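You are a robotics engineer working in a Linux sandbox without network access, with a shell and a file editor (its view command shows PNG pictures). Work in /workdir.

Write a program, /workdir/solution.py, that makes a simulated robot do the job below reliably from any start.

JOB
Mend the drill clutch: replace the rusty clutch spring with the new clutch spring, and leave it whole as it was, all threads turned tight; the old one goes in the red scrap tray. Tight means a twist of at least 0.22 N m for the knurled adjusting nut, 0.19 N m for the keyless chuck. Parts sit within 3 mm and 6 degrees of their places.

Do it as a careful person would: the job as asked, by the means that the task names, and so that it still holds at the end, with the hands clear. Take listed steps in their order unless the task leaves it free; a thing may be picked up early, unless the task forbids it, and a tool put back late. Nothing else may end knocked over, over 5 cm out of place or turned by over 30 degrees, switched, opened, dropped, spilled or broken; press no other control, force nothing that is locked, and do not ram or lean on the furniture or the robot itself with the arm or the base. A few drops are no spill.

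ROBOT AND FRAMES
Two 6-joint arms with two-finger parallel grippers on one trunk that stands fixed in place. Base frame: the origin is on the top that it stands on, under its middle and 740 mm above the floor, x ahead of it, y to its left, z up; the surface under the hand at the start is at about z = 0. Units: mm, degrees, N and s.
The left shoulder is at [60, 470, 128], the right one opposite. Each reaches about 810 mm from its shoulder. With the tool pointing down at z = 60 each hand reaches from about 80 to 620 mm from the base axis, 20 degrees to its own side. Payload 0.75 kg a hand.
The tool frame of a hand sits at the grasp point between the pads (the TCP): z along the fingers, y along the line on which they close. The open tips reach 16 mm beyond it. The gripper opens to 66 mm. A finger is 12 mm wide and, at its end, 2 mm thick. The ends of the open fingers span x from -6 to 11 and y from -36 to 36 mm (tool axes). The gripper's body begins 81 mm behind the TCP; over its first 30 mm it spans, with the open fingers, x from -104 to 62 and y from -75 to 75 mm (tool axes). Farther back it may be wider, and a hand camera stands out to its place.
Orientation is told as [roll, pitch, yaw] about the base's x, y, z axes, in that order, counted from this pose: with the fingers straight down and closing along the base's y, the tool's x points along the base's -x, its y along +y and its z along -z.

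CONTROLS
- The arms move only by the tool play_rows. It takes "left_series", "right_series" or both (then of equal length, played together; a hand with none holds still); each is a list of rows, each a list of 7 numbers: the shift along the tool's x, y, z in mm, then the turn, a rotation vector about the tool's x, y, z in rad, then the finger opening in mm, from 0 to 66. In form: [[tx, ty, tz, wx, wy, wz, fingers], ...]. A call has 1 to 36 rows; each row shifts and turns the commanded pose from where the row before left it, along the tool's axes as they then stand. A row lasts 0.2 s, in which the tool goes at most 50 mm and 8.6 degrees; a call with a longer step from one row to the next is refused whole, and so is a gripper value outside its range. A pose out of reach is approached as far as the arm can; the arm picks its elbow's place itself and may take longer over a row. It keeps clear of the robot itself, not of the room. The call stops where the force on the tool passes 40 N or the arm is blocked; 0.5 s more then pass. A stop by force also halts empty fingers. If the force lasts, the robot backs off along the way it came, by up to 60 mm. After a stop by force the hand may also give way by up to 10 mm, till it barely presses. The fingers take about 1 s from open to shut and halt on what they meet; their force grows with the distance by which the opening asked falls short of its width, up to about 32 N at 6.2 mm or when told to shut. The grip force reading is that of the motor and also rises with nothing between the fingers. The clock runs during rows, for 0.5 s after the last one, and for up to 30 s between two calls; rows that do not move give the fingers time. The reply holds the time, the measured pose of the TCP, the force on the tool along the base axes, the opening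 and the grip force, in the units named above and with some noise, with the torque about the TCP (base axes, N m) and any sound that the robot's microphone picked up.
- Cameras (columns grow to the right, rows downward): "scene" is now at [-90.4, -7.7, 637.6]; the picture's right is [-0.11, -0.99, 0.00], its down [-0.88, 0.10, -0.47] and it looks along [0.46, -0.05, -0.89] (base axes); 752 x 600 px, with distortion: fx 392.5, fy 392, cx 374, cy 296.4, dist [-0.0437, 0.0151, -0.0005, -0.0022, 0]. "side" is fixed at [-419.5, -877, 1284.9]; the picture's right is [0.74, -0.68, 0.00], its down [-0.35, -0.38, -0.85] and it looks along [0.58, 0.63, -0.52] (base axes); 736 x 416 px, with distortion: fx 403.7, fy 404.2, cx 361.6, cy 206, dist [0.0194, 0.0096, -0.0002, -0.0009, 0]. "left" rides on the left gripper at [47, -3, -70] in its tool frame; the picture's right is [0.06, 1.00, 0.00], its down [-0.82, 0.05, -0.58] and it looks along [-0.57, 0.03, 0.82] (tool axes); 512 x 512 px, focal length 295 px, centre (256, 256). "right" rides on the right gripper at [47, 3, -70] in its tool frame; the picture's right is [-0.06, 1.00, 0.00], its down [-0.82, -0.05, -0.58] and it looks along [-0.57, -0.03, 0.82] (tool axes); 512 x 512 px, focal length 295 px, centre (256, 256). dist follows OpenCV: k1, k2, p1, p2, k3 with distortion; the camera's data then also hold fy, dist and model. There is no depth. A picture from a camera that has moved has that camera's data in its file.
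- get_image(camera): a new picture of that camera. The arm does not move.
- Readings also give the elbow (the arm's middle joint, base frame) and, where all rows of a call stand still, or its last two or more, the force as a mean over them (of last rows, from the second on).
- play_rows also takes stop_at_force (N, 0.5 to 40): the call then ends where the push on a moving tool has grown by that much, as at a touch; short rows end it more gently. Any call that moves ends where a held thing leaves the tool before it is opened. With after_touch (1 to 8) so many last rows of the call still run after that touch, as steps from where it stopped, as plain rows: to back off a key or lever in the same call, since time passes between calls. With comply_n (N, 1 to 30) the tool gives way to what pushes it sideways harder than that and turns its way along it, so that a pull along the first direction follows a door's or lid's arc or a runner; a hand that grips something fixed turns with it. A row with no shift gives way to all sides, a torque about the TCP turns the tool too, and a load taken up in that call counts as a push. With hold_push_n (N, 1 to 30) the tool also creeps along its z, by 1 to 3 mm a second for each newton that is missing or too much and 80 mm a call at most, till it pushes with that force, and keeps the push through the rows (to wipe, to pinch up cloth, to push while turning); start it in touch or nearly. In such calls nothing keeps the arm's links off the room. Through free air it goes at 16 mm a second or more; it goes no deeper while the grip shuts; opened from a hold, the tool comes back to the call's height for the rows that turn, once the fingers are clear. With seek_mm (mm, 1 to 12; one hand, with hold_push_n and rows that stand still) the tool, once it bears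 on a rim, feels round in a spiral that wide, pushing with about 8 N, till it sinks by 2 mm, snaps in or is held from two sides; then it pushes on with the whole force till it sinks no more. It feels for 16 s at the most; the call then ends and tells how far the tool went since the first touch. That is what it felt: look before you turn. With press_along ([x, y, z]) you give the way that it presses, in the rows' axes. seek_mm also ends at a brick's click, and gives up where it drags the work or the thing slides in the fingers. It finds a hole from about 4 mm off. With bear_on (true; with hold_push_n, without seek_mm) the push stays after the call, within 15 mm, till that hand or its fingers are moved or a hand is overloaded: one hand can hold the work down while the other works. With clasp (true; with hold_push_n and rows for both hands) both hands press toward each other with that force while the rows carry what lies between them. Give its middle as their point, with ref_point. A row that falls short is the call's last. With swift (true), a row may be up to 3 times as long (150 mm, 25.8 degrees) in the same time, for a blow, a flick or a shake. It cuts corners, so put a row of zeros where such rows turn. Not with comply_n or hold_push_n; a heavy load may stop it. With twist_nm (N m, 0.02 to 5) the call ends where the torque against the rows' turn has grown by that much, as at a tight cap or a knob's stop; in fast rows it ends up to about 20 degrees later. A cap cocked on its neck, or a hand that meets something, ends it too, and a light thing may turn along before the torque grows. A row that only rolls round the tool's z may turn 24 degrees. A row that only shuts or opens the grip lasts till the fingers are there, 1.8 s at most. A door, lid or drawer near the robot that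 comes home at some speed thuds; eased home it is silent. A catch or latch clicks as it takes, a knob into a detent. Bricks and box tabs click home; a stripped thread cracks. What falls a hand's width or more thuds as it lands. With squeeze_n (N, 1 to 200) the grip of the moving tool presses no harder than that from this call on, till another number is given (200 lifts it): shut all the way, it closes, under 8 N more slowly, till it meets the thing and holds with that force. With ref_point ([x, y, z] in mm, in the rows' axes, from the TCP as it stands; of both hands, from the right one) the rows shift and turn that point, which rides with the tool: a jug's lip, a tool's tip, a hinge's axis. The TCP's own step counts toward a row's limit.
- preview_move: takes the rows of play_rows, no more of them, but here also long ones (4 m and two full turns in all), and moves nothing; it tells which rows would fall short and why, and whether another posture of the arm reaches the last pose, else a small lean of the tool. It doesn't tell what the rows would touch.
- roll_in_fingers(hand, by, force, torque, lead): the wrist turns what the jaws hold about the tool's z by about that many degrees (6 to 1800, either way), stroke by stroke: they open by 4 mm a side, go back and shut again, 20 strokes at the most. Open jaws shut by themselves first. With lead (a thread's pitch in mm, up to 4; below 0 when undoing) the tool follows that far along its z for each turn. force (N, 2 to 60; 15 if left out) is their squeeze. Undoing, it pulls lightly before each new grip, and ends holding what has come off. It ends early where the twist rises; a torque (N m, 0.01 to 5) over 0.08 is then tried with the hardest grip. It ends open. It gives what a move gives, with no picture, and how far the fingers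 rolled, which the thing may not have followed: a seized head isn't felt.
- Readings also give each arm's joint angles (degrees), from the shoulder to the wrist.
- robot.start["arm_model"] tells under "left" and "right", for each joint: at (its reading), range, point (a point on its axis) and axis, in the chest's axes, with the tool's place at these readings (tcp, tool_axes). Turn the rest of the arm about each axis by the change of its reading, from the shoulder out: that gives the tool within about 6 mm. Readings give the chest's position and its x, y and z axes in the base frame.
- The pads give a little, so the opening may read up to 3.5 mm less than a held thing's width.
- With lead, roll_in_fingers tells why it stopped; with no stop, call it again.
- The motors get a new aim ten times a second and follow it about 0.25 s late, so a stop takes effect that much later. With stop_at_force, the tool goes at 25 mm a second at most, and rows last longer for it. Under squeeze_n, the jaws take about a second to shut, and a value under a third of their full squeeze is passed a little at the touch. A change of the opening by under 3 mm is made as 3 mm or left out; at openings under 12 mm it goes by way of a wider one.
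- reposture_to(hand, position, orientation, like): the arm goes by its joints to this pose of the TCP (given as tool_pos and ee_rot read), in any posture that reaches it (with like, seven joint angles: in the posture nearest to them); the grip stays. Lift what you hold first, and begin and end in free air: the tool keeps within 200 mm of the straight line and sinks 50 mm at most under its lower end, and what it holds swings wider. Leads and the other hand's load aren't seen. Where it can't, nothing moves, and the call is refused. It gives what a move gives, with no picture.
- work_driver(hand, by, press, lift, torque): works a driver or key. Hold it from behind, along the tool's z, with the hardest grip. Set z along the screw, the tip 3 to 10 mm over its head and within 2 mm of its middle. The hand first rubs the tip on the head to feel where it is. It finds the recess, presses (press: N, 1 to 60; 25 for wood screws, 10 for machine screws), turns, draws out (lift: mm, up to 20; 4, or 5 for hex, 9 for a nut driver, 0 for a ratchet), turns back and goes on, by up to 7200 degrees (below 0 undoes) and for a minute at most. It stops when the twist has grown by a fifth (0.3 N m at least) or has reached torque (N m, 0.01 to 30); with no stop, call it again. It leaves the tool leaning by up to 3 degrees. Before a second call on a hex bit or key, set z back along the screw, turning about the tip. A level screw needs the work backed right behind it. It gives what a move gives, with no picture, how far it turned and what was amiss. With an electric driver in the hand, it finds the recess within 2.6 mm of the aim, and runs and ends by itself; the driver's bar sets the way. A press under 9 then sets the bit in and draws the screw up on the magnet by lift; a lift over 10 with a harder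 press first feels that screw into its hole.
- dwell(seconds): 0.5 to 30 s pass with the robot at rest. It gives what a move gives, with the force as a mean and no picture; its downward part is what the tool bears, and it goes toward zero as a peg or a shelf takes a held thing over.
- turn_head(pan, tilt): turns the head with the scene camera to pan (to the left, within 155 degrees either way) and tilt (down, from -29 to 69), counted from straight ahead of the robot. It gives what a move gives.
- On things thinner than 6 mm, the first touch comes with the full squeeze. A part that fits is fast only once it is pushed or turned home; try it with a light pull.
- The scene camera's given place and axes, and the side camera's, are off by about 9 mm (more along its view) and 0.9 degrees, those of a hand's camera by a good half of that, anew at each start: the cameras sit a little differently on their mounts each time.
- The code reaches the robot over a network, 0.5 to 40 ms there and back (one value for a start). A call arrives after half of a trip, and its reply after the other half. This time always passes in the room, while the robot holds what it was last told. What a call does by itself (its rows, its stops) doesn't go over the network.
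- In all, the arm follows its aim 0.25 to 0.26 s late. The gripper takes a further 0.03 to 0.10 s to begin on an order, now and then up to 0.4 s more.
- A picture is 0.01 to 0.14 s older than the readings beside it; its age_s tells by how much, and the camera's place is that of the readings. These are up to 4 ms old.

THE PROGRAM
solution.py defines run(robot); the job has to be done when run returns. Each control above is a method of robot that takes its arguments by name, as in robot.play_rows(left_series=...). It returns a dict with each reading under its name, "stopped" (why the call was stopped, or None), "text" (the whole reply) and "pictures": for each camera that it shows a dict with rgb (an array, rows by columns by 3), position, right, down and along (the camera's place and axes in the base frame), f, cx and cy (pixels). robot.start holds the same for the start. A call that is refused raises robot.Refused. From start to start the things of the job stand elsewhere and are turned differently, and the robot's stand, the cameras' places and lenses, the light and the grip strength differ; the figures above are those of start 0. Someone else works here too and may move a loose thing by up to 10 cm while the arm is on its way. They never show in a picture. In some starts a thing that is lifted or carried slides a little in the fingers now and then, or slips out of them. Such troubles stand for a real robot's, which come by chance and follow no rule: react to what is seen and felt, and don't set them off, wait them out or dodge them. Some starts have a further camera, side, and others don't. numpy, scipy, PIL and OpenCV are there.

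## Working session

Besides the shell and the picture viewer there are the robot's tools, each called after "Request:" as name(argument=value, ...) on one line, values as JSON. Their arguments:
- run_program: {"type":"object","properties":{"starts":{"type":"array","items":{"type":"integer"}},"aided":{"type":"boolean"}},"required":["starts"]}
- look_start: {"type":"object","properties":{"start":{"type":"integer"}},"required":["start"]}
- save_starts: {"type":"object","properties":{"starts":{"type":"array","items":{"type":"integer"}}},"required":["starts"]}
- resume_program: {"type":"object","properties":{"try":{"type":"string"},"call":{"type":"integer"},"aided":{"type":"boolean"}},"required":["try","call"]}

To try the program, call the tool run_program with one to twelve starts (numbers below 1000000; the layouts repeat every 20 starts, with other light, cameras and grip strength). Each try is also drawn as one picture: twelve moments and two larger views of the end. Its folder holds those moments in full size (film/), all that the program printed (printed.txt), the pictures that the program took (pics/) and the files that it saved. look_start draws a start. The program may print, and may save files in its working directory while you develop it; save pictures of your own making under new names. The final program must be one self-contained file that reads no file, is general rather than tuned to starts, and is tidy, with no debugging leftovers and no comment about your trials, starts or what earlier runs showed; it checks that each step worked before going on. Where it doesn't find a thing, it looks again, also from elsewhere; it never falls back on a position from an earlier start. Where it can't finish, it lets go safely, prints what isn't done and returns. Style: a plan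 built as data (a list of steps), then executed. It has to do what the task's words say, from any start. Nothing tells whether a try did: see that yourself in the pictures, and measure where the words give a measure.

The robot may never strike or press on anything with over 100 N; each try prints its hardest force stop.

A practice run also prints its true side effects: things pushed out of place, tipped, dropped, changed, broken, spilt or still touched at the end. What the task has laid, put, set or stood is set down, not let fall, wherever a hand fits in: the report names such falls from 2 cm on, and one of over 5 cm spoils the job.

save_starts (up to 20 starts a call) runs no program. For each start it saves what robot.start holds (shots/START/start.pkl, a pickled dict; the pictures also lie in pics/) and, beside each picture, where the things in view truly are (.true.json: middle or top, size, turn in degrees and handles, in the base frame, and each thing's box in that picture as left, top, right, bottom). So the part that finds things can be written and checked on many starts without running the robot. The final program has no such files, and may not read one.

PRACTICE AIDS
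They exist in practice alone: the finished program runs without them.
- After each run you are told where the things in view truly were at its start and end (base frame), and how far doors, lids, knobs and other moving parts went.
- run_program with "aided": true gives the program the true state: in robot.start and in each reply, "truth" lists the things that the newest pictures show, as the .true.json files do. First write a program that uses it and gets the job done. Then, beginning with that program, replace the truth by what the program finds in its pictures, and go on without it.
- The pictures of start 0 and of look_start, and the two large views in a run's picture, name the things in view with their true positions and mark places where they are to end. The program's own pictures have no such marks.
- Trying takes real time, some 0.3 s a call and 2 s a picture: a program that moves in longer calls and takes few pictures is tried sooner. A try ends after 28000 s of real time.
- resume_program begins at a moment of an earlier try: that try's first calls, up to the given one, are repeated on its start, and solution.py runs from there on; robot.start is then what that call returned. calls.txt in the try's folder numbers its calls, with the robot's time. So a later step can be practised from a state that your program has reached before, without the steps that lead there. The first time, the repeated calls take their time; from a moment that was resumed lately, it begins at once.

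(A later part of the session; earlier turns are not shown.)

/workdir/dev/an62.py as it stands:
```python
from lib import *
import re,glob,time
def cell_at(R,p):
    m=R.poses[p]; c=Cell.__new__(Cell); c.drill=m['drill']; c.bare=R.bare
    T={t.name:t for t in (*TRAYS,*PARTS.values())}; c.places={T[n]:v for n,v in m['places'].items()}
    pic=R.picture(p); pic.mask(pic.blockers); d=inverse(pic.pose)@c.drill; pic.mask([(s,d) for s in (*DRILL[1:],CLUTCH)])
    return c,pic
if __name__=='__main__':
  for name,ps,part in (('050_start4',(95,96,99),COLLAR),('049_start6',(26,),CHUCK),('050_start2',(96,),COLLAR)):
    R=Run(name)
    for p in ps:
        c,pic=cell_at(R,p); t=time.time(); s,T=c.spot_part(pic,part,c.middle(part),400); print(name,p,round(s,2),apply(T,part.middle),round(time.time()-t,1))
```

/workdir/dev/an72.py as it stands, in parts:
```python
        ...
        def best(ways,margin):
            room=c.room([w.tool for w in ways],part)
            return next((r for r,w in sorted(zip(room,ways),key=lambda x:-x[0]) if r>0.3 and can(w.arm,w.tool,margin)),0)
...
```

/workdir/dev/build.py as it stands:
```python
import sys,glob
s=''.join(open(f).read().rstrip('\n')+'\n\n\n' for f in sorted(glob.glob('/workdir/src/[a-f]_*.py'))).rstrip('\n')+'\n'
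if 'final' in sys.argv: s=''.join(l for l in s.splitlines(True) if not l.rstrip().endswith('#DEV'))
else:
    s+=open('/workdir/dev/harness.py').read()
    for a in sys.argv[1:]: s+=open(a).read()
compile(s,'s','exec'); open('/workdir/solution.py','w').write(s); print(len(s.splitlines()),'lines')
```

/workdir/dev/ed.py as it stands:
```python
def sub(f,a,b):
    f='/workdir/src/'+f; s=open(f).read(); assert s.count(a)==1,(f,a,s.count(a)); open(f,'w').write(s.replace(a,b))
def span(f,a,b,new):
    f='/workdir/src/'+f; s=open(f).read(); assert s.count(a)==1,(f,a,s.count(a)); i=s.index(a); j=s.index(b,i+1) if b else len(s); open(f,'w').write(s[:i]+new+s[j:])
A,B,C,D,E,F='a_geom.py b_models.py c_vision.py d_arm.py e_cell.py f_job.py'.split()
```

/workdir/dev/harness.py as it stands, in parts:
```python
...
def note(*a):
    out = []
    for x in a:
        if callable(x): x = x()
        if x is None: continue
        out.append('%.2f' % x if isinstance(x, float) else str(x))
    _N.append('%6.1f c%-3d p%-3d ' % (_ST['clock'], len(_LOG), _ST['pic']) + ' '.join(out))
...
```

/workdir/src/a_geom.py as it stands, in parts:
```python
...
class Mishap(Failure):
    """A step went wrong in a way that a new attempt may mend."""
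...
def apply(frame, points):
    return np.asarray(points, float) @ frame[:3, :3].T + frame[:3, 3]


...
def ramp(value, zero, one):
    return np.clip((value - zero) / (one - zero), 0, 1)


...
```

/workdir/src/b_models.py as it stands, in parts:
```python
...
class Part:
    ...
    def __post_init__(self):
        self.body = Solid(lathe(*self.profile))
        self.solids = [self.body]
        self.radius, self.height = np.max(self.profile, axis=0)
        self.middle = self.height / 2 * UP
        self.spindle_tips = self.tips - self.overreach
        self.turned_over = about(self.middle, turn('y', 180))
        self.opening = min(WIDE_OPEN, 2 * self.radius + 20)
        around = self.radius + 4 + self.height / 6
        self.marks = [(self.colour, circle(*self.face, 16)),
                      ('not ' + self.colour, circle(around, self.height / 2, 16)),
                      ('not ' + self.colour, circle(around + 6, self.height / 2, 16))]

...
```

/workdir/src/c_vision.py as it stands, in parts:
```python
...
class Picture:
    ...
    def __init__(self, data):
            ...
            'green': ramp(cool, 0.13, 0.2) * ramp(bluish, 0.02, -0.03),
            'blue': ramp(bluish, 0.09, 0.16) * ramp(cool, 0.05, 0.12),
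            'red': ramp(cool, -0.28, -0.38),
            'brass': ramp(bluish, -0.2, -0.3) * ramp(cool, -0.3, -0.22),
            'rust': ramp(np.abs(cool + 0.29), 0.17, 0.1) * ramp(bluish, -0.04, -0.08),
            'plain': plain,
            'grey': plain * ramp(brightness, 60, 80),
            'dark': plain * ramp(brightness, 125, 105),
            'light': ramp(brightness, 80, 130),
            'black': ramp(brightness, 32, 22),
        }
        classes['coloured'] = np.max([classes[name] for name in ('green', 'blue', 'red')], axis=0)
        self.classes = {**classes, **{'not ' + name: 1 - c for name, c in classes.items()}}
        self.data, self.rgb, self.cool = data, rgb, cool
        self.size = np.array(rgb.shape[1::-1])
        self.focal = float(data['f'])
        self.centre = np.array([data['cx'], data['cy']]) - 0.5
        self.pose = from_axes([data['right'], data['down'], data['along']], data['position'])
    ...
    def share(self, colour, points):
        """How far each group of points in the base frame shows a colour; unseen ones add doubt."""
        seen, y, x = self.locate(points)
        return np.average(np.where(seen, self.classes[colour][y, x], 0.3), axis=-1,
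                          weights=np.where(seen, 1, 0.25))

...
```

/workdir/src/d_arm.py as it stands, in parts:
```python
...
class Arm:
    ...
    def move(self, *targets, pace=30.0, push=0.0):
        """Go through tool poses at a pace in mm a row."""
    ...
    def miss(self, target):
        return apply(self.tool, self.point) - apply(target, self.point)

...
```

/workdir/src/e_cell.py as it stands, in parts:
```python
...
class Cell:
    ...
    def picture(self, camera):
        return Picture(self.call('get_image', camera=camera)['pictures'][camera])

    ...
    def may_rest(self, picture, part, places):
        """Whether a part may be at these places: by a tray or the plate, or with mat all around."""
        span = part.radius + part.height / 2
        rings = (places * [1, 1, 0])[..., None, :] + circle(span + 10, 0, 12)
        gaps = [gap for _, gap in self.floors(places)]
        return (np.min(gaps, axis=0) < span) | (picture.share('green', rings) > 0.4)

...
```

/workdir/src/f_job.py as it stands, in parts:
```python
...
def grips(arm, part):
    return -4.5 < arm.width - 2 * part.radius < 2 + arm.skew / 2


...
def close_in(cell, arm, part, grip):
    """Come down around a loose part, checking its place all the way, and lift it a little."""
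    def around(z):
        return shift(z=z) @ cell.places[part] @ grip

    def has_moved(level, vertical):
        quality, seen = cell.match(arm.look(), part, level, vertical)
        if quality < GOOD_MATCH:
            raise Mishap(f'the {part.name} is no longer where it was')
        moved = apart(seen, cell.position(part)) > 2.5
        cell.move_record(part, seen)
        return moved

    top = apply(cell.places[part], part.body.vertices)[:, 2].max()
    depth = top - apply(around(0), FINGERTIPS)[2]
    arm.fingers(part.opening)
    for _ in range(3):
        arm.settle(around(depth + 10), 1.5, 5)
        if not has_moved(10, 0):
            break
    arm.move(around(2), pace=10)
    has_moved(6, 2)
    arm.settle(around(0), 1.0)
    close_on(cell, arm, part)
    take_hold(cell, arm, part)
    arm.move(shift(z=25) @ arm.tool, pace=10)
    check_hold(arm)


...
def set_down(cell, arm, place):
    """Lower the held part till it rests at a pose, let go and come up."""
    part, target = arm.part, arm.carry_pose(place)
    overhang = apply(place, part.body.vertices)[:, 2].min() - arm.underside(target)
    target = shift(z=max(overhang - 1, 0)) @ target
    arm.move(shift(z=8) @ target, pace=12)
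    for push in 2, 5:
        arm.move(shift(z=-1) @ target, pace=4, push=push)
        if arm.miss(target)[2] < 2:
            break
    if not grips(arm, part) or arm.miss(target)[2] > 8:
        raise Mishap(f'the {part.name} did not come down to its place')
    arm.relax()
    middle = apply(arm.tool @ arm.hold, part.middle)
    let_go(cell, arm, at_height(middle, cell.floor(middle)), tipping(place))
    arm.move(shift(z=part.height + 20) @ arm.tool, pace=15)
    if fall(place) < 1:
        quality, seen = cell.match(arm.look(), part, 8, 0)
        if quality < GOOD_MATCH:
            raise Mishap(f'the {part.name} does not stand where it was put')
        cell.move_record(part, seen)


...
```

```bash
cd /workdir && cat src/d_arm.py
```

```text
# ---------------------------------------------------------------- the arms

MOVING_JOINTS = [0, 1, 3, 4, 5, 6]
FINGERTIPS = np.array([0.0, 0.0, 16.0])
STRETCH = 598.0  # the longest useful distance from shoulder to wrist
ELBOW_LIMIT, ROLL_LIMIT = 148.0, 172.0
WRIST_LIMITS = np.array([110, 121])
STIFFNESS = np.array([3000, 3700, 3500, 3000, 4000, np.inf])  # N mm per degree

# The arm model's unknowns: joint offsets, the shoulder's place and lean, the camera's mount.
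MODEL_SPREAD = np.r_[7, 2, 2, 5, 2, 3, 70, 70, 4, np.radians([0.6, 0.6, 0.3]),
                     4, 4, 7, np.radians([0.6] * 3)]


class Arm:
    """One arm: its true pose as calibrated from pictures, and moves that allow for its play."""

    def __init__(self, cell, side):
        start, sign = cell.robot.start, 1 if side == 'left' else -1
        model = start['arm_model'][side]
        chest = from_axes(start['chest axes'], start['chest position'])
        self.cell, self.side = cell, side
        self.pivots = apply(chest, np.array(model['point'])[MOVING_JOINTS])
        axes = np.array(model['axis'])[MOVING_JOINTS] @ chest[:3, :3].T
        self.signs = np.r_[np.sign(axes[0, 2]), 1, 1, 1, 1, np.sign(axes[5, 2])]
        self.axes = axes * (self.signs / np.linalg.norm(axes, axis=1))[:, None]
        self.zero = self.signs * np.take(model['at'], MOVING_JOINTS)
        self.zero_tool = chest @ from_axes(model['tool_axes'], model['tcp'])
        self.shoulder = self.pivots[1]
        self.hand_length = np.linalg.norm(self.zero_tool[:3, 3] - self.pivots[4])
        self.design_mount = (shift(47.2, -2.9 * sign, -70.2)
                             @ turn('xyz', [-35.1, 0, 90 - 3.45 * sign]))
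        self.model = np.zeros(18)
        self.drill_fixes, self.finger_fixes, self.finger_views = [], [], []
        self.read(start)
        self.goal, self.aim, self.in_step = self.joints, self.joints, False
        self.trim = np.zeros(3)  # what is added to the command to make up for a load
        self.opening = WIDE_OPEN
        self.part = self.hold = None  # what is in the fingers, and its pose in the tool frame
        self.hold_seen = True  # whether the last picture showed that pose
        self.spin = 0.0  # how far that part is turned against the tool
        self.skew = 0.0  # how far from square the fingers shut on a part that lay on its side

    # Kinematics

    def forward(self, joints):
        """The nominal tool pose, and its Jacobian in the tool's axes per degree."""
        rots = Rotation.from_rotvec(self.axes * np.radians(joints - self.zero)[:, None]).as_matrix()
        link, axes, pivots = np.eye(4), [], []
        for rot, axis, pivot in zip(rots, self.axes, self.pivots):
            axes.append(link[:3, :3] @ axis)
            pivots.append(apply(link, pivot))
            link = link @ pose(rot, pivot - rot @ pivot)
        tool = link @ self.zero_tool
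        rates = np.cross(axes, tool[:3, 3] - pivots) @ tool[:3, :3], axes @ tool[:3, :3]
        return tool, np.radians(np.hstack(rates).T)

    def backward(self, target, seed):
        joints, scale = np.array(seed, float), np.repeat([1, 200], 3)
        for _ in range(40):
            tool, jacobian = self.forward(joints)
            jacobian *= scale[:, None]
            change = np.linalg.solve(jacobian.T @ jacobian + 1e-3 * np.eye(6),
                                     jacobian.T @ (scale * step_between(tool, target)))
            joints += change * min(1, 12 / (np.abs(change).max() + 1e-9))
            if np.abs(change).max() < 1e-3:
                break
        return joints

    @property
    def stand(self):
        return about(self.shoulder, motion(self.model[6:12]))

    @property
    def mount(self):
        return self.design_mount @ motion(self.model[12:])

    @property
    def tool(self):
        return self.stand @ self.forward(self.joints + self.model[:6])[0]

    @property
    def base(self):
        """The base frame as the readings of this arm have it."""
        return self.stand @ about(self.shoulder, turn('z', self.model[0]))

    @property
    def foot(self):
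        """Where the arm stands on the bench."""
        return at_height(apply(self.stand, self.shoulder), 0)

    @property
    def calibrated(self):
        return len(self.drill_fixes) >= 3 and len(self.finger_fixes) > 0

    @property
    def knows_fingers(self):
        """Whether a picture has shown more than the outline of one finger."""
        return any(fix.support > 68 for fix in self.finger_fixes)

    @property
    def point(self):
        """What is steered, in the tool frame: the foot of a held part, else the fingertips."""
        return FINGERTIPS if self.part is None else self.hold[:3, 3]

    def azimuth(self, position):
        return bearing(position - self.foot)

    def station(self, azimuth, radius, z):
        return self.foot + apply(turn('z', azimuth), [radius, 0, z])

    def track(self, first, second):
        """Points of the bench under the arm's way from one place to another."""
        ends = [(self.azimuth(place), apart(place, self.foot), 0) for place in (first, second)]
        return np.array([self.station(*polar) for polar in np.linspace(*ends, 12)])

    def wrist(self, target):
        return apply(inverse(self.stand) @ target, [0, 0, -self.hand_length])

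    def reaches(self, target):
        return np.linalg.norm(self.wrist(target) - self.shoulder) < STRETCH

    def posture(self, target):
        """The joint readings for a tool pose, or None if it is too far or cramps the wrist."""
        if not self.reaches(target):
            return None
        azimuth = self.azimuth(apply(target, self.point))
        seed = [azimuth, 0, 80, 0, 85, wrap(heading(target) - azimuth)]
        joints = self.backward(inverse(self.stand) @ target, seed) - self.model[:6]
        return joints if (np.abs(joints[3:5]) < WRIST_LIMITS).all() else None

    def can_take(self, target):
        """Whether the arm can take a tool pose, with roll to spare and clear of the robot."""
        joints = self.posture(target)
        if joints is None or joints[2] > ELBOW_LIMIT or abs(joints[5]) > ROLL_LIMIT - 4:
            return False
        hand = apply(self.forward(joints)[0], hand_points(0, WIDE_OPEN)[:, :3])
        return (apart(self.wrist(target), self.shoulder) > 140
                and apart(hand, self.shoulder).min() > 75
                and min(solid.distance(hand).min() for solid in MAST) > 8)

    def underside(self, tool):
        """The height of the lowest point of the hand and its load at a tool pose."""
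        points = hand_points(0, WIDE_OPEN)[:, :3]
        if self.part is not None:
            points = np.r_[points, apply(self.hold, self.part.body.vertices)]
        return apply(tool, points)[:, 2].min()

    def upright(self, position, roll=0.0):
        """An upright frame at a position that faces away from the shoulder, but for the roll."""
        return shift(*position) @ turn('z', self.azimuth(position) + roll)

    def hand_pose(self, tips, roll=0.0, lean=0.0, pad=3.0):
        """The tool pose with the fingertips at a place, so far along their pads or lower edges."""
        return (self.upright(tips, roll) @ turn('y', -lean) @ pose(FINGERS_DOWN)
                @ shift(*-FINGERTIPS) @ shift(x=-pad - lean / 8))

    def raised(self, tool, level):
        """A tool pose with its underside at a level; upright and farther out if it is cramped."""
        if self.reaches(tool) and not self.can_take(shift(z=level - self.underside(tool)) @ tool):
            tips = apply(tool, FINGERTIPS)
            if apart(tips, self.foot) < 240:
                tool = self.hand_pose(self.station(self.azimuth(tips), 240, 0))
        return shift(z=level - self.underside(tool)) @ tool

    def drawn_in(self, tool):
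        """A tool pose moved toward the shoulder till the arm can swing past the mast with it."""
        position = tool[:3, 3]
        radius = min(apart(position, self.foot), 300)
        return pose(tool[:3, :3], self.station(self.azimuth(position), radius, position[2]))

    def carry_pose(self, place):
        """The tool pose that holds the part at a pose."""
        return place @ inverse(self.hold)

    @property
    def slant(self):
        """The lean of the hand at which the held part is upright."""
        return np.degrees(np.arctan2(-self.hold[0, 2], -self.hold[2, 2]))

    def lean_for(self, tips):
        """The least outward lean with which the fingertips reach a place."""
        return next((lean for lean in range(45) if self.reaches(self.hand_pose(tips, 0, lean))), 90)

    def joints_for(self, target):
        """The joint readings for a tool pose, which leans outward if it is out of reach."""
        point = apply(target, self.point)
        pivot = self.upright(point)
        for lean in np.arange(0, 90, 0.5):
            joints = self.posture(pivot @ turn('y', -lean) @ inverse(pivot) @ target)
            if joints is not None:
                return joints
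        raise Mishap(f'the {self.side} arm does not reach {point.round()}')

    # Calibration

    def calibrate(self):
        """Fit the arm's model to all camera fixes, trusting those from like postures most."""
        def weights(fix, mm, degrees):
            floor = np.diag(np.repeat([mm, np.radians(degrees)], 3) ** -2.0)
            return floor - floor @ np.linalg.solve(fix.information + floor, floor)

        for _ in range(3):
            terms, mount, stand = [], self.mount, self.stand
            for fix in self.finger_fixes:
                terms.append((np.eye(6, 18, 12), step_between(mount, fix.camera),
                              weights(fix, 0.3, 0.2)))
            for joints, fix in self.drill_fixes:
                tool, rates = self.forward(joints + self.model[:6])
                camera = stand @ tool @ mount
                unlike = np.linalg.norm((joints - self.joints) * [1, 1, 0.7, 1, 0.7, 0.15])
                jacobian = np.c_[adjoint(inverse(mount)) @ rates,
                                 adjoint(inverse(camera) @ shift(*self.shoulder)), np.eye(6)]
                terms.append((jacobian, step_between(camera, fix.camera),
                              weights(fix, 0.3 + 0.015 * unlike, 0.07 + 0.003 * unlike)))
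            normal, pull = np.diag(MODEL_SPREAD ** -2), -self.model / MODEL_SPREAD ** 2
            for jacobian, miss, weight in terms:
                weight = weight / np.sqrt(1 + miss @ weight @ miss / 12)
                normal += jacobian.T @ weight @ jacobian
                pull += jacobian.T @ weight @ miss
            self.model += np.linalg.solve(normal, pull)

    def look(self):
        """Take a picture, and learn from the fingers and the drill in it."""
        picture = self.cell.picture(self.side)
        if self.part is None and len(self.finger_views) < (8 if self.knows_fingers else 20):
            self.learn_fingers(picture)
        view = inverse(self.mount)
        picture.blockers = [(FINGER_BODY, view @ np.diag([1, side, 1, 1]) @ shift(y=self.width / 2))
                            for side in (1, -1)]
        if self.part is not None:
            picture.blockers.append((self.part.body, view @ self.hold))
        picture.pose = self.tool @ self.mount
        picture.mask(picture.blockers)
        self.learn_drill(picture)
        picture.pose = self.tool @ self.mount
        del picture.blockers[2:]
        if self.drill_fixes:
            drill = inverse(picture.pose) @ self.cell.drill
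            picture.mask([(solid, drill) for solid in (*DRILL[1:], CLUTCH)])
            self.cell.learn_bench(picture)
        return picture

    def learn_fingers(self, picture):
        """Find the camera's mount anew, as the one that the fingers fit best in all pictures."""
        def fit(view, opening, guesses, reaches):
            return [fit_camera(view, lambda _: finger_curves(opening), guess, reaches, (4, 0.01))
                    for guess in guesses]

        self.finger_views.append((picture.data, self.width))
        guesses = [self.design_mount @ shift(z=z) for z in (-10, 0, 10)]
        guesses = [fix.camera for fix in fit(picture, self.width, guesses, (40, 28, 18, 10, 5, 3))]
        table = [fit(Picture(data), opening, [self.mount, *guesses], (5, 3))
                 for data, opening in self.finger_views]
        fixes = max(zip(*table), key=lambda rival: sum(fix.support for fix in rival))
        note('finger fix', [fix.support for fix in fixes]) #DEV
        self.finger_fixes = [fix for fix in fixes if fix.support > 35]
        self.calibrate()

    def learn_drill(self, picture):
        def curves(camera):
            return drill_curves(picture, camera)

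        cell = self.cell
        if self.drill_fixes:
            fix = fit_camera(picture, curves, inverse(cell.drill) @ picture.pose,
                             (16, 10, 6, 4, 3) if len(self.drill_fixes) < 4 else (7, 4, 3))
        else:
            _, rough = search(picture, DRILL_MARKS, BENCH[::2], range(0, 360, 12))
            _, rough = search(picture, DRILL_MARKS, places_near(rough[:3, 3], 24, 6),
                              heading(rough) + np.arange(-12, 13, 4))
            note('rough', _, rough[:3, 3], heading(rough)) #DEV
            fix = fit_camera_widely(picture, curves, inverse(rough) @ picture.pose, 0.03)
        note('drill', fix.support, fix.expected, lambda: None if cell.drill is None else fixerr(self, cell.drill @ fix.camera, picture)) #DEV
        if fix.support > 0.55 * fix.expected + (10 if self.calibrated else 20):
            if cell.drill is None:
                level = turn('z', heading(picture.pose @ inverse(fix.camera)))
                origin = picture.pose[:3, 3] - apply(level, fix.camera[:3, 3])
                cell.drill = shift(*origin[:2]) @ level
            fix.camera = cell.drill @ fix.camera
            self.drill_fixes.append((self.joints, fix))
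            self.calibrate()

    # Readings and commands

    def read(self, reply):
        told = turn('xyz', reply[self.side + '_ee_rot']) @ pose(FINGERS_DOWN)
        told[:3, 3] = reply[self.side + '_tool_pos']
        angles = np.take(reply[self.side + '_joint angles'], MOVING_JOINTS)
        self.joints = self.backward(told, self.signs * angles)
        self.width = reply[self.side + '_width']
        self.twist = reply[self.side + '_torque'][2]

    def send(self, rows, **options):
        """Play rows; returns why they were stopped, or None."""
        for first in range(0, len(rows), 36):
            series = np.array(rows[first:first + 36], float).tolist()
            reply = self.cell.call('play_rows', **{self.side + '_series': series}, **options)
            if reply['stopped'] or 'short by' in reply['text']:
                self.goal, self.in_step = self.joints, False
                return reply['stopped'] or 'out of reach'
        return None

    def command(self, aim):
        """Set the commanded posture outright if allowed; rows only add to it, and their errors."""
        tool = self.forward(aim)[0]
        angles = Rotation.from_matrix(tool[:3, :3] @ FINGERS_DOWN).as_euler('xyz', degrees=True)
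        try:
            stop = self.cell.call('reposture_to', hand=self.side, position=tool[:3, 3].tolist(),
                                  orientation=angles.tolist(),
                                  like=np.insert(self.signs * aim, 2, 0).tolist())['stopped']
        except Mishap:
            if not self.in_step:
                raise
            stop = self.send(self.rows_to(aim))
        self.aim, self.in_step = aim, not stop
        if stop:
            raise Mishap(f'the {self.side} arm was stopped: {stop}')

    def get_in_step(self):
        """Make the commanded posture known again after a stop; back off if that is refused."""
        if not self.in_step:
            self.goal, self.trim = self.joints, np.zeros(3)
            try:
                self.command(self.aim_for(self.goal, self.goal))
            except Mishap:
                back = apply(turn('z', self.azimuth(self.tool[:3, 3])), [-15, 0, 0])
                self.send([[*back @ self.tool[:3, :3], 0, 0, 0, self.opening]] * 2)
                raise

    def aim_for(self, goal, now, push=0.0):
        """The command that brings the sagging, sticking joints to a goal and then pushes down."""
        tool, jacobian = self.forward(goal)
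        far = (np.linalg.norm((tool[:3, 3] - self.shoulder)[:2]) - 400) / 100
        droop = np.array([0, -0.88 - 0.25 * far, -0.49 - 0.06 * far, 0, 0.04, 0])
        play = np.array([0.19, 0.74 + 0.19 * far, 0.47, 0.2, 0.25, 0.2])
        lead = play * np.clip((goal - now) / [0.05, 0.1, 0.15, 0.08, 0.3, 0.1], -1, 1)
        load = np.degrees(jacobian[:3].T @ (-push * tool[2, :3])) / STIFFNESS
        trim = np.linalg.solve(jacobian, np.r_[self.trim @ tool[:3, :3], 0, 0, 0])
        aim = goal + droop + lead + load + trim
        aim[5] = np.clip(aim[5], -ROLL_LIMIT, ROLL_LIMIT)
        return aim

    def rows_to(self, aim):
        """The rows from the present command to a new one."""
        first, last = self.forward(self.aim)[0], self.forward(aim)[0]
        count = int(max(np.linalg.norm(last[:3, 3] - first[:3, 3]) / 45,
                        np.abs(aim - self.aim)[3:].sum() / 8,
                        np.degrees(np.linalg.norm(step_between(first, last)[3:])) / 8)) + 1
        tools = [self.forward(joints)[0] for joints in np.linspace(self.aim, aim, count + 1)]
        self.aim = aim
        return [[*step_between(*pair), self.opening] for pair in zip(tools, tools[1:])]

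    def between(self, first, second, share):
        """The joints on the way between two postures, with the tool going round the shoulder."""
        x, y, z = np.transpose([self.forward(joints)[0][:3, 3] - self.shoulder
                                for joints in (first, second)])
        radius, angle, height = np.array([np.hypot(x, y), np.unwrap(np.arctan2(y, x)), z]) @ [
            1 - share, share]
        joints = first + (second - first) * share
        tool = self.forward(joints)[0]
        tool[:3, 3] = self.shoulder + [radius * np.cos(angle), radius * np.sin(angle), height]
        return self.backward(tool, joints)

    def move(self, *targets, pace=30.0, push=0.0):
        """Go through tool poses at a pace in mm a row."""
        self.get_in_step()
        rows, now = [], self.joints
        for goal in [self.joints_for(target) for target in targets]:
            begin, self.goal = now, goal
            way = self.forward(self.goal)[0][:3, 3] - self.forward(begin)[0][:3, 3]
            count = int(np.linalg.norm(way) / pace) + 1
            for share in np.arange(1, count + 1) / count:
                joints = self.between(begin, self.goal, share)
                rows += self.rows_to(self.aim_for(joints, now, push))
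                now = joints
        rows += [[0] * 6 + [self.opening]] * (len(rows) > 2)
        stop = self.send(rows)
        note('move', self.side, len(rows), apply(self.tool, self.point), 'miss', self.miss(targets[-1]), self.goal - self.joints, stop) #DEV
        if stop:
            raise Mishap(f'the {self.side} arm was stopped: {stop}')

    def miss(self, target):
        return apply(self.tool, self.point) - apply(target, self.point)

    def settle(self, target, within=0.8, height=1.5, tries=4):
        """Correct the pose in free air till the steered point is on its target."""
        self.goal = self.joints_for(target)
        for _ in range(tries):
            self.command(self.aim_for(self.goal, self.joints))
            miss = self.miss(target)
            note('settle', self.side, apply(self.tool, self.point), 'miss', miss, self.goal - self.joints, 'trim', self.trim) #DEV
            if np.hypot(*miss[:2]) < within and abs(miss[2]) < height:
                break
            self.trim = np.clip(self.trim - 0.4 * miss, -4, 4)

    def roll_to(self, angle, rise=0.0, push=0.0, **options):
        """Turn the wrist joint, anticlockwise from above as it grows; returns why it stopped."""
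        self.get_in_step()
        rows = self.rows_to(self.aim_for(self.goal, self.goal, push))
        degrees = angle - self.aim[5]
        count = int(abs(degrees) / 21) + 1
        rows += [[0, 0, -rise / count, 0, 0, -np.radians(degrees / count), self.opening]] * count
        rolled = np.r_[self.goal[:5], angle], np.r_[self.aim[:5], angle]
        self.goal, self.aim = (self.backward(self.forward(joints)[0] @ shift(z=-rise), joints)
                               for joints in rolled)
        stop = self.send(rows, **options)
        note('roll', self.side, angle, round(self.joints[5], 1), apply(self.tool, self.point), self.goal - self.joints, 'w', self.width, 'T', self.twist, stop) #DEV
        return stop

    def relax(self):
        """Stop pressing on anything, without moving."""
        self.get_in_step()
        self.goal = self.joints
        self.send(self.rows_to(self.aim_for(self.goal, self.goal)))

    def fingers(self, opening, **options):
        if opening != self.opening:
            self.opening = opening
            self.send([[0] * 6 + [opening]], **options)
            note('fingers', opening, self.width, apply(self.tool, FINGERTIPS)) #DEV
```

```bash
cd /workdir && cat src/e_cell.py; cat dev/harness.py; cat dev/n.sh dev/m.sh dev/s.sh
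```

```text
# ---------------------------------------------------------------- the workplace

VIEW_HEIGHT = 290.0
LOOSE_THING_RANGE = 130.0
SURE_LIKENESS = 1.5
WORK_AREA = np.array([250.0, 0.0, 0.0])

# Where an arm looks from at first: distance, swing away from the drill, and roll of the hand.
STATIONS = ((220, 0, 0), (200, -25, 0), (330, 0, 30), (400, 0, -30), (200, 35, 0), (200, 70, 0),
            (300, 20, -20), (300, -20, 20), (280, 0, 0), (380, 0, 0), (200, 105, 0), (300, 50, 0))


@dataclass(eq=False)
class Way:
    """A way for an arm to hold a part: the tool's pose and the part's."""
    cost: float
    arm: Arm
    tool: np.ndarray
    place: np.ndarray

    def resembles(self, other):
        return np.linalg.norm(step_between(self.tool, other.tool) * np.repeat([1, 80], 3)) < 40


class Cell:
    """The robot, and what it has found out about the things around it."""

    def __init__(self, robot):
        self.robot = robot
        self.arms = [Arm(self, side) for side in ('left', 'right')]
        self.drill = self.worker = None
        self.places = {}  # the pose of each tray, and of each part that is not in a hand
        self.bare = np.zeros(len(BENCH), bool)
        self.heard = ''
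        self.tumbled = set()  # the parts that have fallen at some time
        self.chosen, self.failed = [], []  # the ways picked in this attempt, and in failed ones

    def call(self, name, **arguments):
        try:
            reply = getattr(self.robot, name)(**arguments)
        except self.robot.Refused as refusal:
            raise Mishap(f'{name} was refused: {refusal}') from None
        if name != 'get_image':
            for arm in self.arms:
                arm.read(reply)
        self.heard += ''.join(line for line in reply['text'].splitlines() if 'heard' in line)
        return reply

    def picture(self, camera):
        return Picture(self.call('get_image', camera=camera)['pictures'][camera])

    # What is where

    def position(self, thing):
        return self.places[thing][:3, 3]

    def middle(self, part):
        return apply(self.places[part], part.middle)

    def axis(self, z):
        return apply(self.drill, z * UP)

    def on_spindle(self, thing):
        return thing in self.places and self.position(thing)[2] > 100

    def holder(self, part):
        return next((arm for arm in self.arms if arm.part is part), None)

    @property
    def top(self):
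        return max([SPINDLE_TOP] + [self.position(part)[2] + part.height
                                    for part in self.places if self.on_spindle(part)])

    def learn_bench(self, picture):
        self.bare |= picture.share('green', BENCH[:, None]) > 0.8

    def gap_to_unknown(self, points):
        """How far points are from steep mounds wherever no bench and no known thing was seen."""
        unseen = ~self.bare
        known = [(thing.body, place) for thing, place in self.places.items()]
        for solid, place in (PLATE, self.drill), *known:
            unseen &= solid.distance(apply(inverse(place), BENCH)) > 25
        outside, inside = (cKDTree(BENCH[side, :2]).query(points[..., :2])[0]
                           for side in (unseen, ~unseen))
        return outside - inside + 4 + 0.33 * points[..., 2]

    def gap_to_known(self, points, *ignored):
        solids = [(solid, self.drill) for solid in DRILL if solid not in ignored]
        solids += [(solid, self.worker.base) for solid in MAST if self.worker]
        solids += [(solid, place) for thing, place in self.places.items() if thing not in ignored
                   for solid in thing.solids]
        return np.min([solid.distance(apply(inverse(place), points)) for solid, place in solids], 0)

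    def clearance(self, points, *ignored):
        """How far points are from everything, including a wall at the far edge of the bench."""
        to_wall = np.percentile(BENCH[self.bare, 0], 99) - points[..., 0]
        return np.min([self.gap_to_known(points, *ignored), self.gap_to_unknown(points), to_wall], 0)

    def room(self, tools, part=None):
        """How many times the room that it needs the open hand has on coming down to these poses."""
        widths = (2 * part.radius, part.opening) if part else (0, WIDE_OPEN)
        points, needed = np.split(hand_points(*widths), [3], axis=1)
        hands = np.array([apply(tool, points) for tool in tools])
        floor = self.floor(self.middle(part)) if part in self.places else 0
        ignored = [part, PLATE] if floor == PLATE_TOP else [part]
        gaps = (self.clearance(hands, *ignored), self.gap_to_known(hands + 45 * UP, part),
                np.where(points[:, 2] < -50, hands[..., 2] - floor, np.inf))
        return (np.min(gaps, axis=0) / needed.T).min(1)

    def roomiest(self, part, ways):
        """The best of these ways to hold a part, by cost, room and what has already failed."""
        room = self.room([way.tool for way in ways], part)
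        costs = [way.cost for way in ways] - 10 * room.clip(max=3) + 1000 * (1 - room).clip(min=0)
        for failed in self.failed:
            costs += [15 * way.resembles(failed) for way in ways]
        for index in costs.argsort():
            way = ways[index]
            if room[index] > 0.3 and way.arm.can_take(way.tool):
                note('roomiest', way.arm.side, way.cost, room[index], apply(way.tool, FINGERTIPS), 'roll', wrap(heading(way.tool) - way.arm.azimuth(way.tool[:3, 3])), 'lean', -np.degrees(np.arcsin(way.tool[2, 0])), 'fall', fall(way.place)) #DEV
                self.chosen.append(way)
                return way
        raise Mishap(f'the hands find no room at the {part.name}')

    def free_spots(self, arm):
        """Some free places of the bench, each after its cost: roomy, handy and easy to get to."""
        spots = BENCH[self.bare & (BENCH[:, :2] % 30 == 0).all(1)]
        radius, from_mast = apart(spots, arm.foot), apply(inverse(arm.base), spots)
        spots = spots[(radius > 195) & (radius < 450)
                      & (from_mast[:, 0] > 10) & (apart(from_mast, 0) > 190)]
        for thing, place in self.places.items():
            spots = spots[thing.body.distance(apply(inverse(place), spots)) > 45]
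        if not len(spots):
            raise Failure('no free place was seen on the bench')
        costs = (np.interp(apart(spots, arm.foot), [195, 260, 320, 450], [14, 2, 0, 4])
                 + 0.02 * apart(spots, self.axis(0)) - 0.15 * self.clearance(spots).clip(max=120))
        return sorted(((costs[index] + 0.05 * self.clutter(arm, spots[index]), spots[index])
                       for index in costs.argsort()[:80]), key=merit)[:20]

    def clutter(self, arm, spot):
        """How much of the way from the spindle to a place leads over other things."""
        gaps = self.gap_to_known(arm.track(self.axis(0), spot) + 5 * UP)
        return ramp(gaps, 50, 10).mean() * apart(spot, self.axis(0))

    def carrier(self, *places):
        """The arm that reaches these places with the least lean, and that lean."""
        arm = min(self.arms, key=lambda arm: (max(map(arm.lean_for, places)),
                                              apart(places[0], arm.foot)))
        return arm, max(map(arm.lean_for, places))

    # Getting about

    def use(self, arm):
        """Clear the way for an arm, and calibrate it if that is yet to be done."""
        for other in self.arms:
            if other is not arm:
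                self.rest(other)
        if not arm.calibrated:
            self.explore(arm)
        if not arm.calibrated:
            raise Mishap(f'the {arm.side} hand camera did not make out the drill')

    def rest(self, arm):
        home = arm.station(0, 240, 310)
        if np.linalg.norm(apply(arm.tool, FINGERTIPS) - home) > 40:
            self.travel(arm, arm.hand_pose(home))

    def explore(self, arm):
        """Look over the bench and at the drill from several postures, and from more if need be."""
        outward = np.sign(arm.shoulder[1])
        for count, (radius, swing, roll) in enumerate(STATIONS, 1):
            toward = arm.azimuth(WORK_AREA if self.drill is None else self.axis(0))
            tips = arm.station(toward + outward * swing, radius, VIEW_HEIGHT)
            self.travel(arm, arm.hand_pose(tips, roll))
            picture = arm.look()
            if arm.drill_fixes:
                for tray in TRAYS:
                    self.spot_tray(picture, tray)
            if count >= 6 and arm.calibrated and arm.knows_fingers and self.places:
                break

    def travel(self, arm, target):
        """Go to a tool pose; unless it is a short hop, above all things and round the mast."""
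        start = arm.tool
        level = max(arm.underside(start), arm.underside(target))
        swing = np.degrees(np.linalg.norm(step_between(start, target)[3:]))
        track = arm.track(start[:3, 3], target[:3, 3])
        hop = np.hypot(*arm.miss(target)[:2]) < 25 and swing < 20
        if not hop:
            level = max(level, self.top + 15)
            if self.drill is None or self.gap_to_unknown(track).min() < 45:
                level = max(level, VIEW_HEIGHT - 10)
        way = [arm.raised(tool, level) if level > arm.underside(tool) + 8 else tool
               for tool in (start, target)]
        if not hop and MAST[1].distance(apply(inverse(arm.base), track + level * UP)).min() < 90:
            way = [way[0], *map(arm.drawn_in, way), way[1]]
        arm.trim = np.zeros(3)
        arm.move(*[tool for tool in way if tool is not start and tool is not target], target)

    # Looking for things

    def views(self, arm, near):
        """Hand pictures of the bench: of a place first, then around it ever farther out."""
        first = (60, 0) if arm.part is None else (-25, 0)
        for short, swing in first, (130, 0), (60, 20), (60, -20), (160, 40), (160, -40), (-60, 0):
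            radius = np.clip(apart(near, arm.foot) - short, 170, 540)
            height = self.top + 20 if (short, swing) == first else VIEW_HEIGHT
            tips = arm.station(arm.azimuth(near) + swing, radius, height)
            tool = arm.hand_pose(tips, 0, arm.lean_for(tips))
            if self.room([tool])[0] > 1.5 and arm.can_take(tool):
                self.travel(arm, tool)
                yield arm.look()

    def spot_tray(self, picture, tray, reach=LOOSE_THING_RANGE):
        """Look for a tray, near its last place if it has one, and note where it is seen."""
        places = places_near(self.position(tray), reach, 10) if tray in self.places else BENCH[::2]
        _, rough = search(picture, tray.marks, places, range(0, 180, 15))
        score, place = fit_tray(picture, tray, rough)
        note('tray', tray.name, round(score, 2), place[:2, 3], wrap(heading(place))) #DEV
        if score > 0.8:
            self.places[tray] = place
        return score > 0.8

    def floors(self, places):
        """The height of each tray's floor and of the plate, and how far places are from it."""
        floors = [(tray.body, self.places[tray], TRAY_FLOOR) for tray in TRAYS]
        return [(height, solid.distance(apply(inverse(place), places * [1, 1, 0] + 3 * UP)))
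                for solid, place, height in [*floors, (PLATE, self.drill, PLATE_TOP)]]

    def floor(self, position):
        """The height of what a loose part at a position rests on."""
        return next((height for height, gap in self.floors(position) if gap < 0), 0.0)

    def match(self, picture, part, level, vertical):
        """The quality of the best match of a part so near to its noted place, and where it is."""
        place = self.places[part]
        slack = np.r_[np.where(np.abs(place[2, :3]) > 0.7, vertical, level), 0]
        quality, found = fit_part(picture, part, inverse(picture.pose) @ place, slack)
        note('match', part.name, round(quality, 2), place[:3, 3], apply(picture.pose, found[:3, 3]), lambda: show(picture, part, found)) #DEV
        return quality, apply(picture.pose, found[:3, 3])

    def may_rest(self, picture, part, places):
        """Whether a part may be at these places: by a tray or the plate, or with mat all around."""
        span = part.radius + part.height / 2
        rings = (places * [1, 1, 0])[..., None, :] + circle(span + 10, 0, 12)
        gaps = [gap for _, gap in self.floors(places)]
        return (np.min(gaps, axis=0) < span) | (picture.share('green', rings) > 0.4)

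    def spot_part(self, picture, part, near, reach):
        """The merit and pose of the best likeness of a loose part, or else its noted pose."""
        places, noted = places_near(at_height(near, 2), reach, 4), self.places[part]
        places = places[self.may_rest(picture, part, places)
                        & (self.gap_to_known(places + 28 * UP, part) > 0)]
        for other in self.places:
            if isinstance(other, Part) and other is not part:
                places = places[apart(places, self.middle(other)) > other.radius + 6]
        best = part.likeness, noted
        for _ in range(6):
            if best[0] > SURE_LIKENESS or not len(places):
                break
            score, place = search(picture, part.marks, places)
            note('spot', part.name, round(score, 2), place[:3, 3]) #DEV
            if score < 0.72:
                break
            position = at_height(place[:3, 3], self.floor(place[:3, 3]))
            fits = list(fit_resting(picture, part, position))
            if self.gap_to_known(position + 5 * UP, part) < part.radius + part.height / 2:
                fits += [fit for _, level in fits for fit in fit_leaning(picture, part, level)]
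            note('resting', part.name, [(round(float(s), 2), round(fall(p))) for s, p in fits[:3] + sorted(fits[3:], key=merit)[-2:]]) #DEV
            score, place = max(fits, key=merit)
            if not part.telltales and place[:3, 2] @ noted[:3, 2] < -0.05:
                place = place @ part.turned_over
            place = place @ turn('z', heading(noted) * (fall(place) < 1))
            middle = apply(place, part.middle)
            score += 0.2 * ramp(apart(middle, near), 60, 20)
            if score > best[0] and self.may_rest(picture, part, middle):
                best = score, place
            places = places[apart(places, position) > 40]
        if best[0] > part.likeness: note('found', part.name, best[0], apply(best[1], part.middle), fall(best[1]), bearing(best[1][:3, 2])) #DEV
        return best

    def move_record(self, part, position):
        self.places[part] = pose(self.places[part][:3, :3], position)

    def lose(self, part):
        """Have a part that is missing from the spindle sought on the bench."""
        if self.on_spindle(part):
            self.move_record(part, self.axis(0))
            self.tumbled.add(part)

    def sightings(self, part, arm):
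        """The likenesses of a loose part in one view after another, of this arm and the other."""
        near = self.middle(part)
        for seeker in sorted(self.arms, key=lambda other: other is not arm):
            self.use(seeker)
            seeker.fingers(WIDE_OPEN)
            for count, picture in enumerate(self.views(seeker, near)):
                for tray in TRAYS:
                    self.spot_tray(picture, tray)
                score, place = self.spot_part(picture, part, near,
                                              400 if count else LOOSE_THING_RANGE)
                if part.likeness < score <= SURE_LIKENESS:
                    score, place = self.second_look(part, seeker, apply(place, part.middle))
                yield score, place

    def second_look(self, part, arm, middle):
        """The likeness of a part in a view that is aimed at where it may be."""
        for picture in self.views(arm, middle):
            if picture.locate(middle + circle(part.radius, 0))[0].mean() > 0.8:
                score, place = self.spot_part(picture, part, middle, 24)
                return score * (apart(apply(place, part.middle), middle) < 15), place
        return 0.0, None

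    def find(self, part, arm):
        """Find a loose part again, looking from as many places as it takes to be sure."""
        best = part.likeness, self.drill @ shift(z=part.entered)
        for sighting in self.sightings(part, arm):
            best = max(best, sighting, key=merit)
            if best[0] > SURE_LIKENESS:
                break
        self.places[part] = best[1]
        if self.on_spindle(part):
            raise Mishap(f'the {part.name} is not seen on the bench, so it may be on the spindle')


# ---- dev harness
import pickle, time, traceback
np.set_printoptions(precision=1, suppress=True, linewidth=220)
_N = []; _LOG = []; _ST = {'clock': 0, 'pic': -1}; _SHOW = []
def note(*a):
    out = []
    for x in a:
        if callable(x): x = x()
        if x is None: continue
        out.append('%.2f' % x if isinstance(x, float) else str(x))
    _N.append('%6.1f c%-3d p%-3d ' % (_ST['clock'], len(_LOG), _ST['pic']) + ' '.join(out))
def fixerr(arm, camera, picture):
    here = inverse(arm.mount)
    d = apply(camera @ here, arm.point) - apply(picture.pose @ here, arm.point)
    return 'err %s %.2fdeg' % (d, np.degrees(np.linalg.norm(step_between(picture.pose, camera)[3:])))
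def show(picture, part, found):
    _SHOW.append((_ST['pic'], part.name, found, picture.pose))
_POSES = {}; _look = Arm.look
def _look2(self):
    p = _look(self); c = self.cell; _ST['cell'] = c
    _POSES[_ST['pic']] = dict(pose=p.pose, side=self.side, mount=self.mount, width=self.width, drill=c.drill, part=self.part and self.part.name, hold=self.hold, places={t.name: v for t, v in c.places.items()}, call=len(_LOG))
    return p
Arm.look = _look2
class _Proxy:
    def __init__(s, r): s._r = r; s.start = r.start; s.Refused = r.Refused
    def __getattr__(s, name):
        def f(**k):
            o = getattr(s._r, name)(**k)
            _LOG.append((name, k, o)); _ST['clock'] = o.get('clock', _ST['clock'])
            if name == 'get_image': _ST['pic'] += 1
            x = [l for l in o['text'].split('\n') if l and not l.startswith(('left_', 'right_', 'chest', 'clock', 'head', 'left joints', 'right joints', 'stops so far'))]
            if x and name != 'get_image': note('TEXT', x)
            for t in o.get('truth', []):
                if any(w in t['name'] for w in ('chuck', 'collar', 'nut', 'spring')) and _ST.get(t['name']) != (t.get('centre'), t.get('tilt')):
                    _ST[t['name']] = (t.get('centre'), t.get('tilt')); note('    TRUTH', t['name'], t.get('centre'), t.get('foot_top_z'), 'tilt', t.get('tilt'), 'yaw', t.get('yaw'))
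            return o
        return f
_run = run
def run(robot):
    t = time.process_time()
    try: _run(_Proxy(robot))
    except Exception: print(traceback.format_exc()[-1200:])
    finally:
        open('notes.txt', 'w').write('\n'.join(_N) + '\n')
        for n, k, o in _LOG:
            for d in o.get('pictures', {}).values(): d['rgb'] = cv2.imencode('.png', np.ascontiguousarray(d['rgb']))[1]
        pickle.dump((robot.start, _LOG, _SHOW, _POSES, _ST['cell'].bare if 'cell' in _ST else None), open('log.pkl', 'wb'))
        print('clock', _ST['clock'], 'calls', len(_LOG), 'pics', _ST['pic'] + 1, 'cpu %.0f' % (time.process_time() - t), 'MB', __import__('resource').getrusage(0).ru_maxrss // 1024)
#!/bin/bash
# n.sh run from to [exclude-regex]
awk -v a=${2:-0} -v b=${3:-99999} '$1>=a && $1<=b' /workdir/runs/$1/notes.txt | grep -v "joints allow.*\]\"\]$" | grep -v -E "${4:-XXXX}" | sed -E 's/ +/ /g; s/\[ /[/g; s/ \]/]/g; s/"(left|right) joints allow[^"]*",? ?//' | cut -c1-${W:-170}
#!/bin/bash
# m.sh run regex-of-mishap before after [exclude]
t=$(grep "MISHAP.*$2" /workdir/runs/$1/notes.txt | head -1 | awk '{print int($1)}')
/workdir/dev/n.sh $1 $((t-$3)) $((t+$4+1)) "drill [0-9]|TEXT|tray|resting|settle${5:+|$5}" | sed -E 's/miss (\[[^]]*\]) \[[^]]*\]/miss \1/'
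for d in /workdir/runs/$1_*; do echo "== ${d##*start}"; grep -E "DROP|SKEW|RESULT|MISHAP" $d/notes.txt | awk '{$2="";$3="";print}' | sed -E 's/ +/ /g; s/the commanded p.*//; s/adjusting //' | cut -c1-120 | awk '{k=$0; sub(/^[^ ]+ /,"",k); if (k==p) n++; else {if(n) printf " x%d", n+1; n=0; printf "%s%s", ($2=="DROP"?"\n":" | "), ($2=="DROP"?$0:k)}; p=k} END{print ""}'; done
```

```bash
cd /workdir && cp -r src src_v28 && cat > dev/e80.py <<'EOF'
from ed import *
sub(C,"""            'light': ramp(brightness, 80, 130),
""","""            'deep': ramp(brightness, 90, 75),
            'light': ramp(brightness, 80, 130),
""")
sub(B,"""        self.spindle_tips = self.tips - self.overreach
""","""        self.core = self.middle + 0.75 * (self.body.vertices - self.middle)
        self.spindle_tips = self.tips - self.overreach
""")
sub(E,"""            if score > best[0] and self.may_rest(picture, part, middle):
""","""            pale = part.colour == 'dark' and picture.share('deep', apply(place, part.core)) < 0.25
            note('deep', part.name, picture.share('deep', apply(place, part.core)), score) #DEV
            if score > best[0] and not pale and self.may_rest(picture, part, middle):
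""")
sub(F,"""    arm.move(around(2), pace=10)
    has_moved(6, 2)
""","""    arm.move(around(2), pace=10)
    if arm.miss(around(2))[2] > 6:
        arm.move(around(depth + 10), pace=10)
        raise Mishap(f'a finger met something beside the {part.name}')
    has_moved(6, 2)
""")
sub(F,"""    if not grips(arm, part) or arm.miss(target)[2] > 8:
""","""    if not grips(arm, part) or (arm.hold_seen and arm.miss(target)[2] > 8):
""")
EOF
cd dev && python3 e80.py && cd .. && python3 dev/build.py && cat dev/an76.py dev/an77.py | head -80; grep -h "move" runs/05[12]_*/notes.txt | wc -l
```

```text
2005 lines
from lib import *
from an62 import cell_at
import re
from multiprocessing import Pool
NAMES={'chuck':'keyless chuck','collar':'clutch collar','adjusting nut':'knurled adjusting nut','rusty spring':'rusty clutch spring'}
def job(name):
    R=Run(name); out=[]; L=open('/workdir/runs/%s/notes.txt'%name).read().splitlines(); tr={}; nxt=[]
    for l in L:
        m=re.search(r'TRUTH (.*?) \[([^]]*)\]',l)
        if m: tr[m.group(1)]=np.array(m.group(2).split(','),float)
        m=re.search(r'p(\d+) +found (.*?) (\d\.\d+) \[([^]]*)\] (\S+) (\S+)',l)
        if m and m.group(2) in NAMES:
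            p=int(m.group(1)); part=PARTS[m.group(2)]; mid=np.array(m.group(4).split(),float); f,b=float(m.group(5)),float(m.group(6))
            t=R.truth(p).get(NAMES[part.name]); t=np.array(t['centre']) if t else None
            c,pic=cell_at(R,p); D=R.poses[p]['drill'][:2,3]; T0=np.array(R.start['truth'][0]['centre']) if False else None
            ax=[x for x in R.start['truth'] if x['name']=='keyless chuck'][0]['centre'][:2]
            real=t is not None and np.linalg.norm(mid[:2]-D-(t[:2]-ax))<30
            place=shift(*mid)@turn('yz',[f,b])@shift(*-part.middle)
            bonus=0.2*ramp(apart(mid,c.middle(part)),60,20) if part in c.places else 0
            eye=apply(inverse(place),pic.pose[:3,3]); pts,_=part.body.outline(eye,0.01); cen=part.body.vertices.mean(0)
            inner=apply(place,np.vstack([cen+(pts-cen)*k for k in (.3,.55,.8)])); seen,y,x=pic.locate(inner)
            br=pic.rgb.mean(2)[y,x][seen]
            outer=apply(place,cen+(pts-cen)*1.35); s2,y,x=pic.locate(outer)
            out.append((name,p,part.name,real,float(m.group(3))-bonus,seen.mean(),np.percentile(br,25) if len(br) else 0,np.median(br) if len(br) else 0,pic.classes['green'][y,x][s2].mean() if s2.any() else 0,f,np.linalg.norm(pic.pose[:3,3]-mid)))
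    return out
if __name__=='__main__':
    names=[f.split('/')[-2] for k in ('049','050','056') for f in sorted(glob.glob('/workdir/runs/%s_*/log.pkl'%k))]
    with Pool(2) as P: o=sum(P.map(job,names),[])
    pickle.dump(o,open('/tmp/res76.pkl','wb'))
    for n in NAMES:
        for real in (True,False):
            a=np.array([x[4:9] for x in o if x[2]==n and x[3]==real])
            if len(a): print(n,real,len(a),*['%s %s'%(k,np.percentile(a[:,i],[2,10,50,90,98]).round(2)) for i,k in enumerate(('raw','seen','b25','b50','green'))],sep='\n   ' if n=='chuck' else ' ')
from lib import *
from an62 import cell_at
import re
o=pickle.load(open('/tmp/res76.pkl','rb')); lab={(x[0],x[1],x[2]):x for x in o}; out=[]
for name in sorted({x[0] for x in o}):
    R=Run(name)
    for l in open('/workdir/runs/%s/notes.txt'%name):
        m=re.search(r'p(\d+) +found (chuck|collar) (\d\.\d+) \[([^]]*)\] (\S+) (\S+)',l)
        if m:
            p=int(m.group(1)); part=PARTS[m.group(2)]; mid=np.array(m.group(4).split(),float); pic=R.picture(p)
            place=shift(*mid)@turn('yz',[float(m.group(5)),float(m.group(6))])@shift(*-part.middle)
            r=[]
            for k in (.5,.75):
                seen,y,x=pic.locate(apply(place,part.middle+k*(part.body.vertices-part.middle))); r.append(np.percentile(np.where(seen,pic.rgb[y,x].mean(1),0),25))
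            x=lab[name,p,part.name]; out.append((part.name,x[3],x[4],*r,name,p))
for n in 'chuck','collar':
    for real in True,False:
        a=np.array([x[2:5] for x in out if x[0]==n and x[1]==real and x[2]>1.2]); print(n,real,len(a),np.percentile(a[:,1],[5,25,50,75,95,99,100]).round(),np.percentile(a[:,2],[5,25,50,75,95,99,100]).round())
print([(x[5][4:],x[6],round(x[2],2)) for x in out if x[0]=='collar' and not x[1] and x[2]>1.3 and x[4]<70][:30])
2248
```

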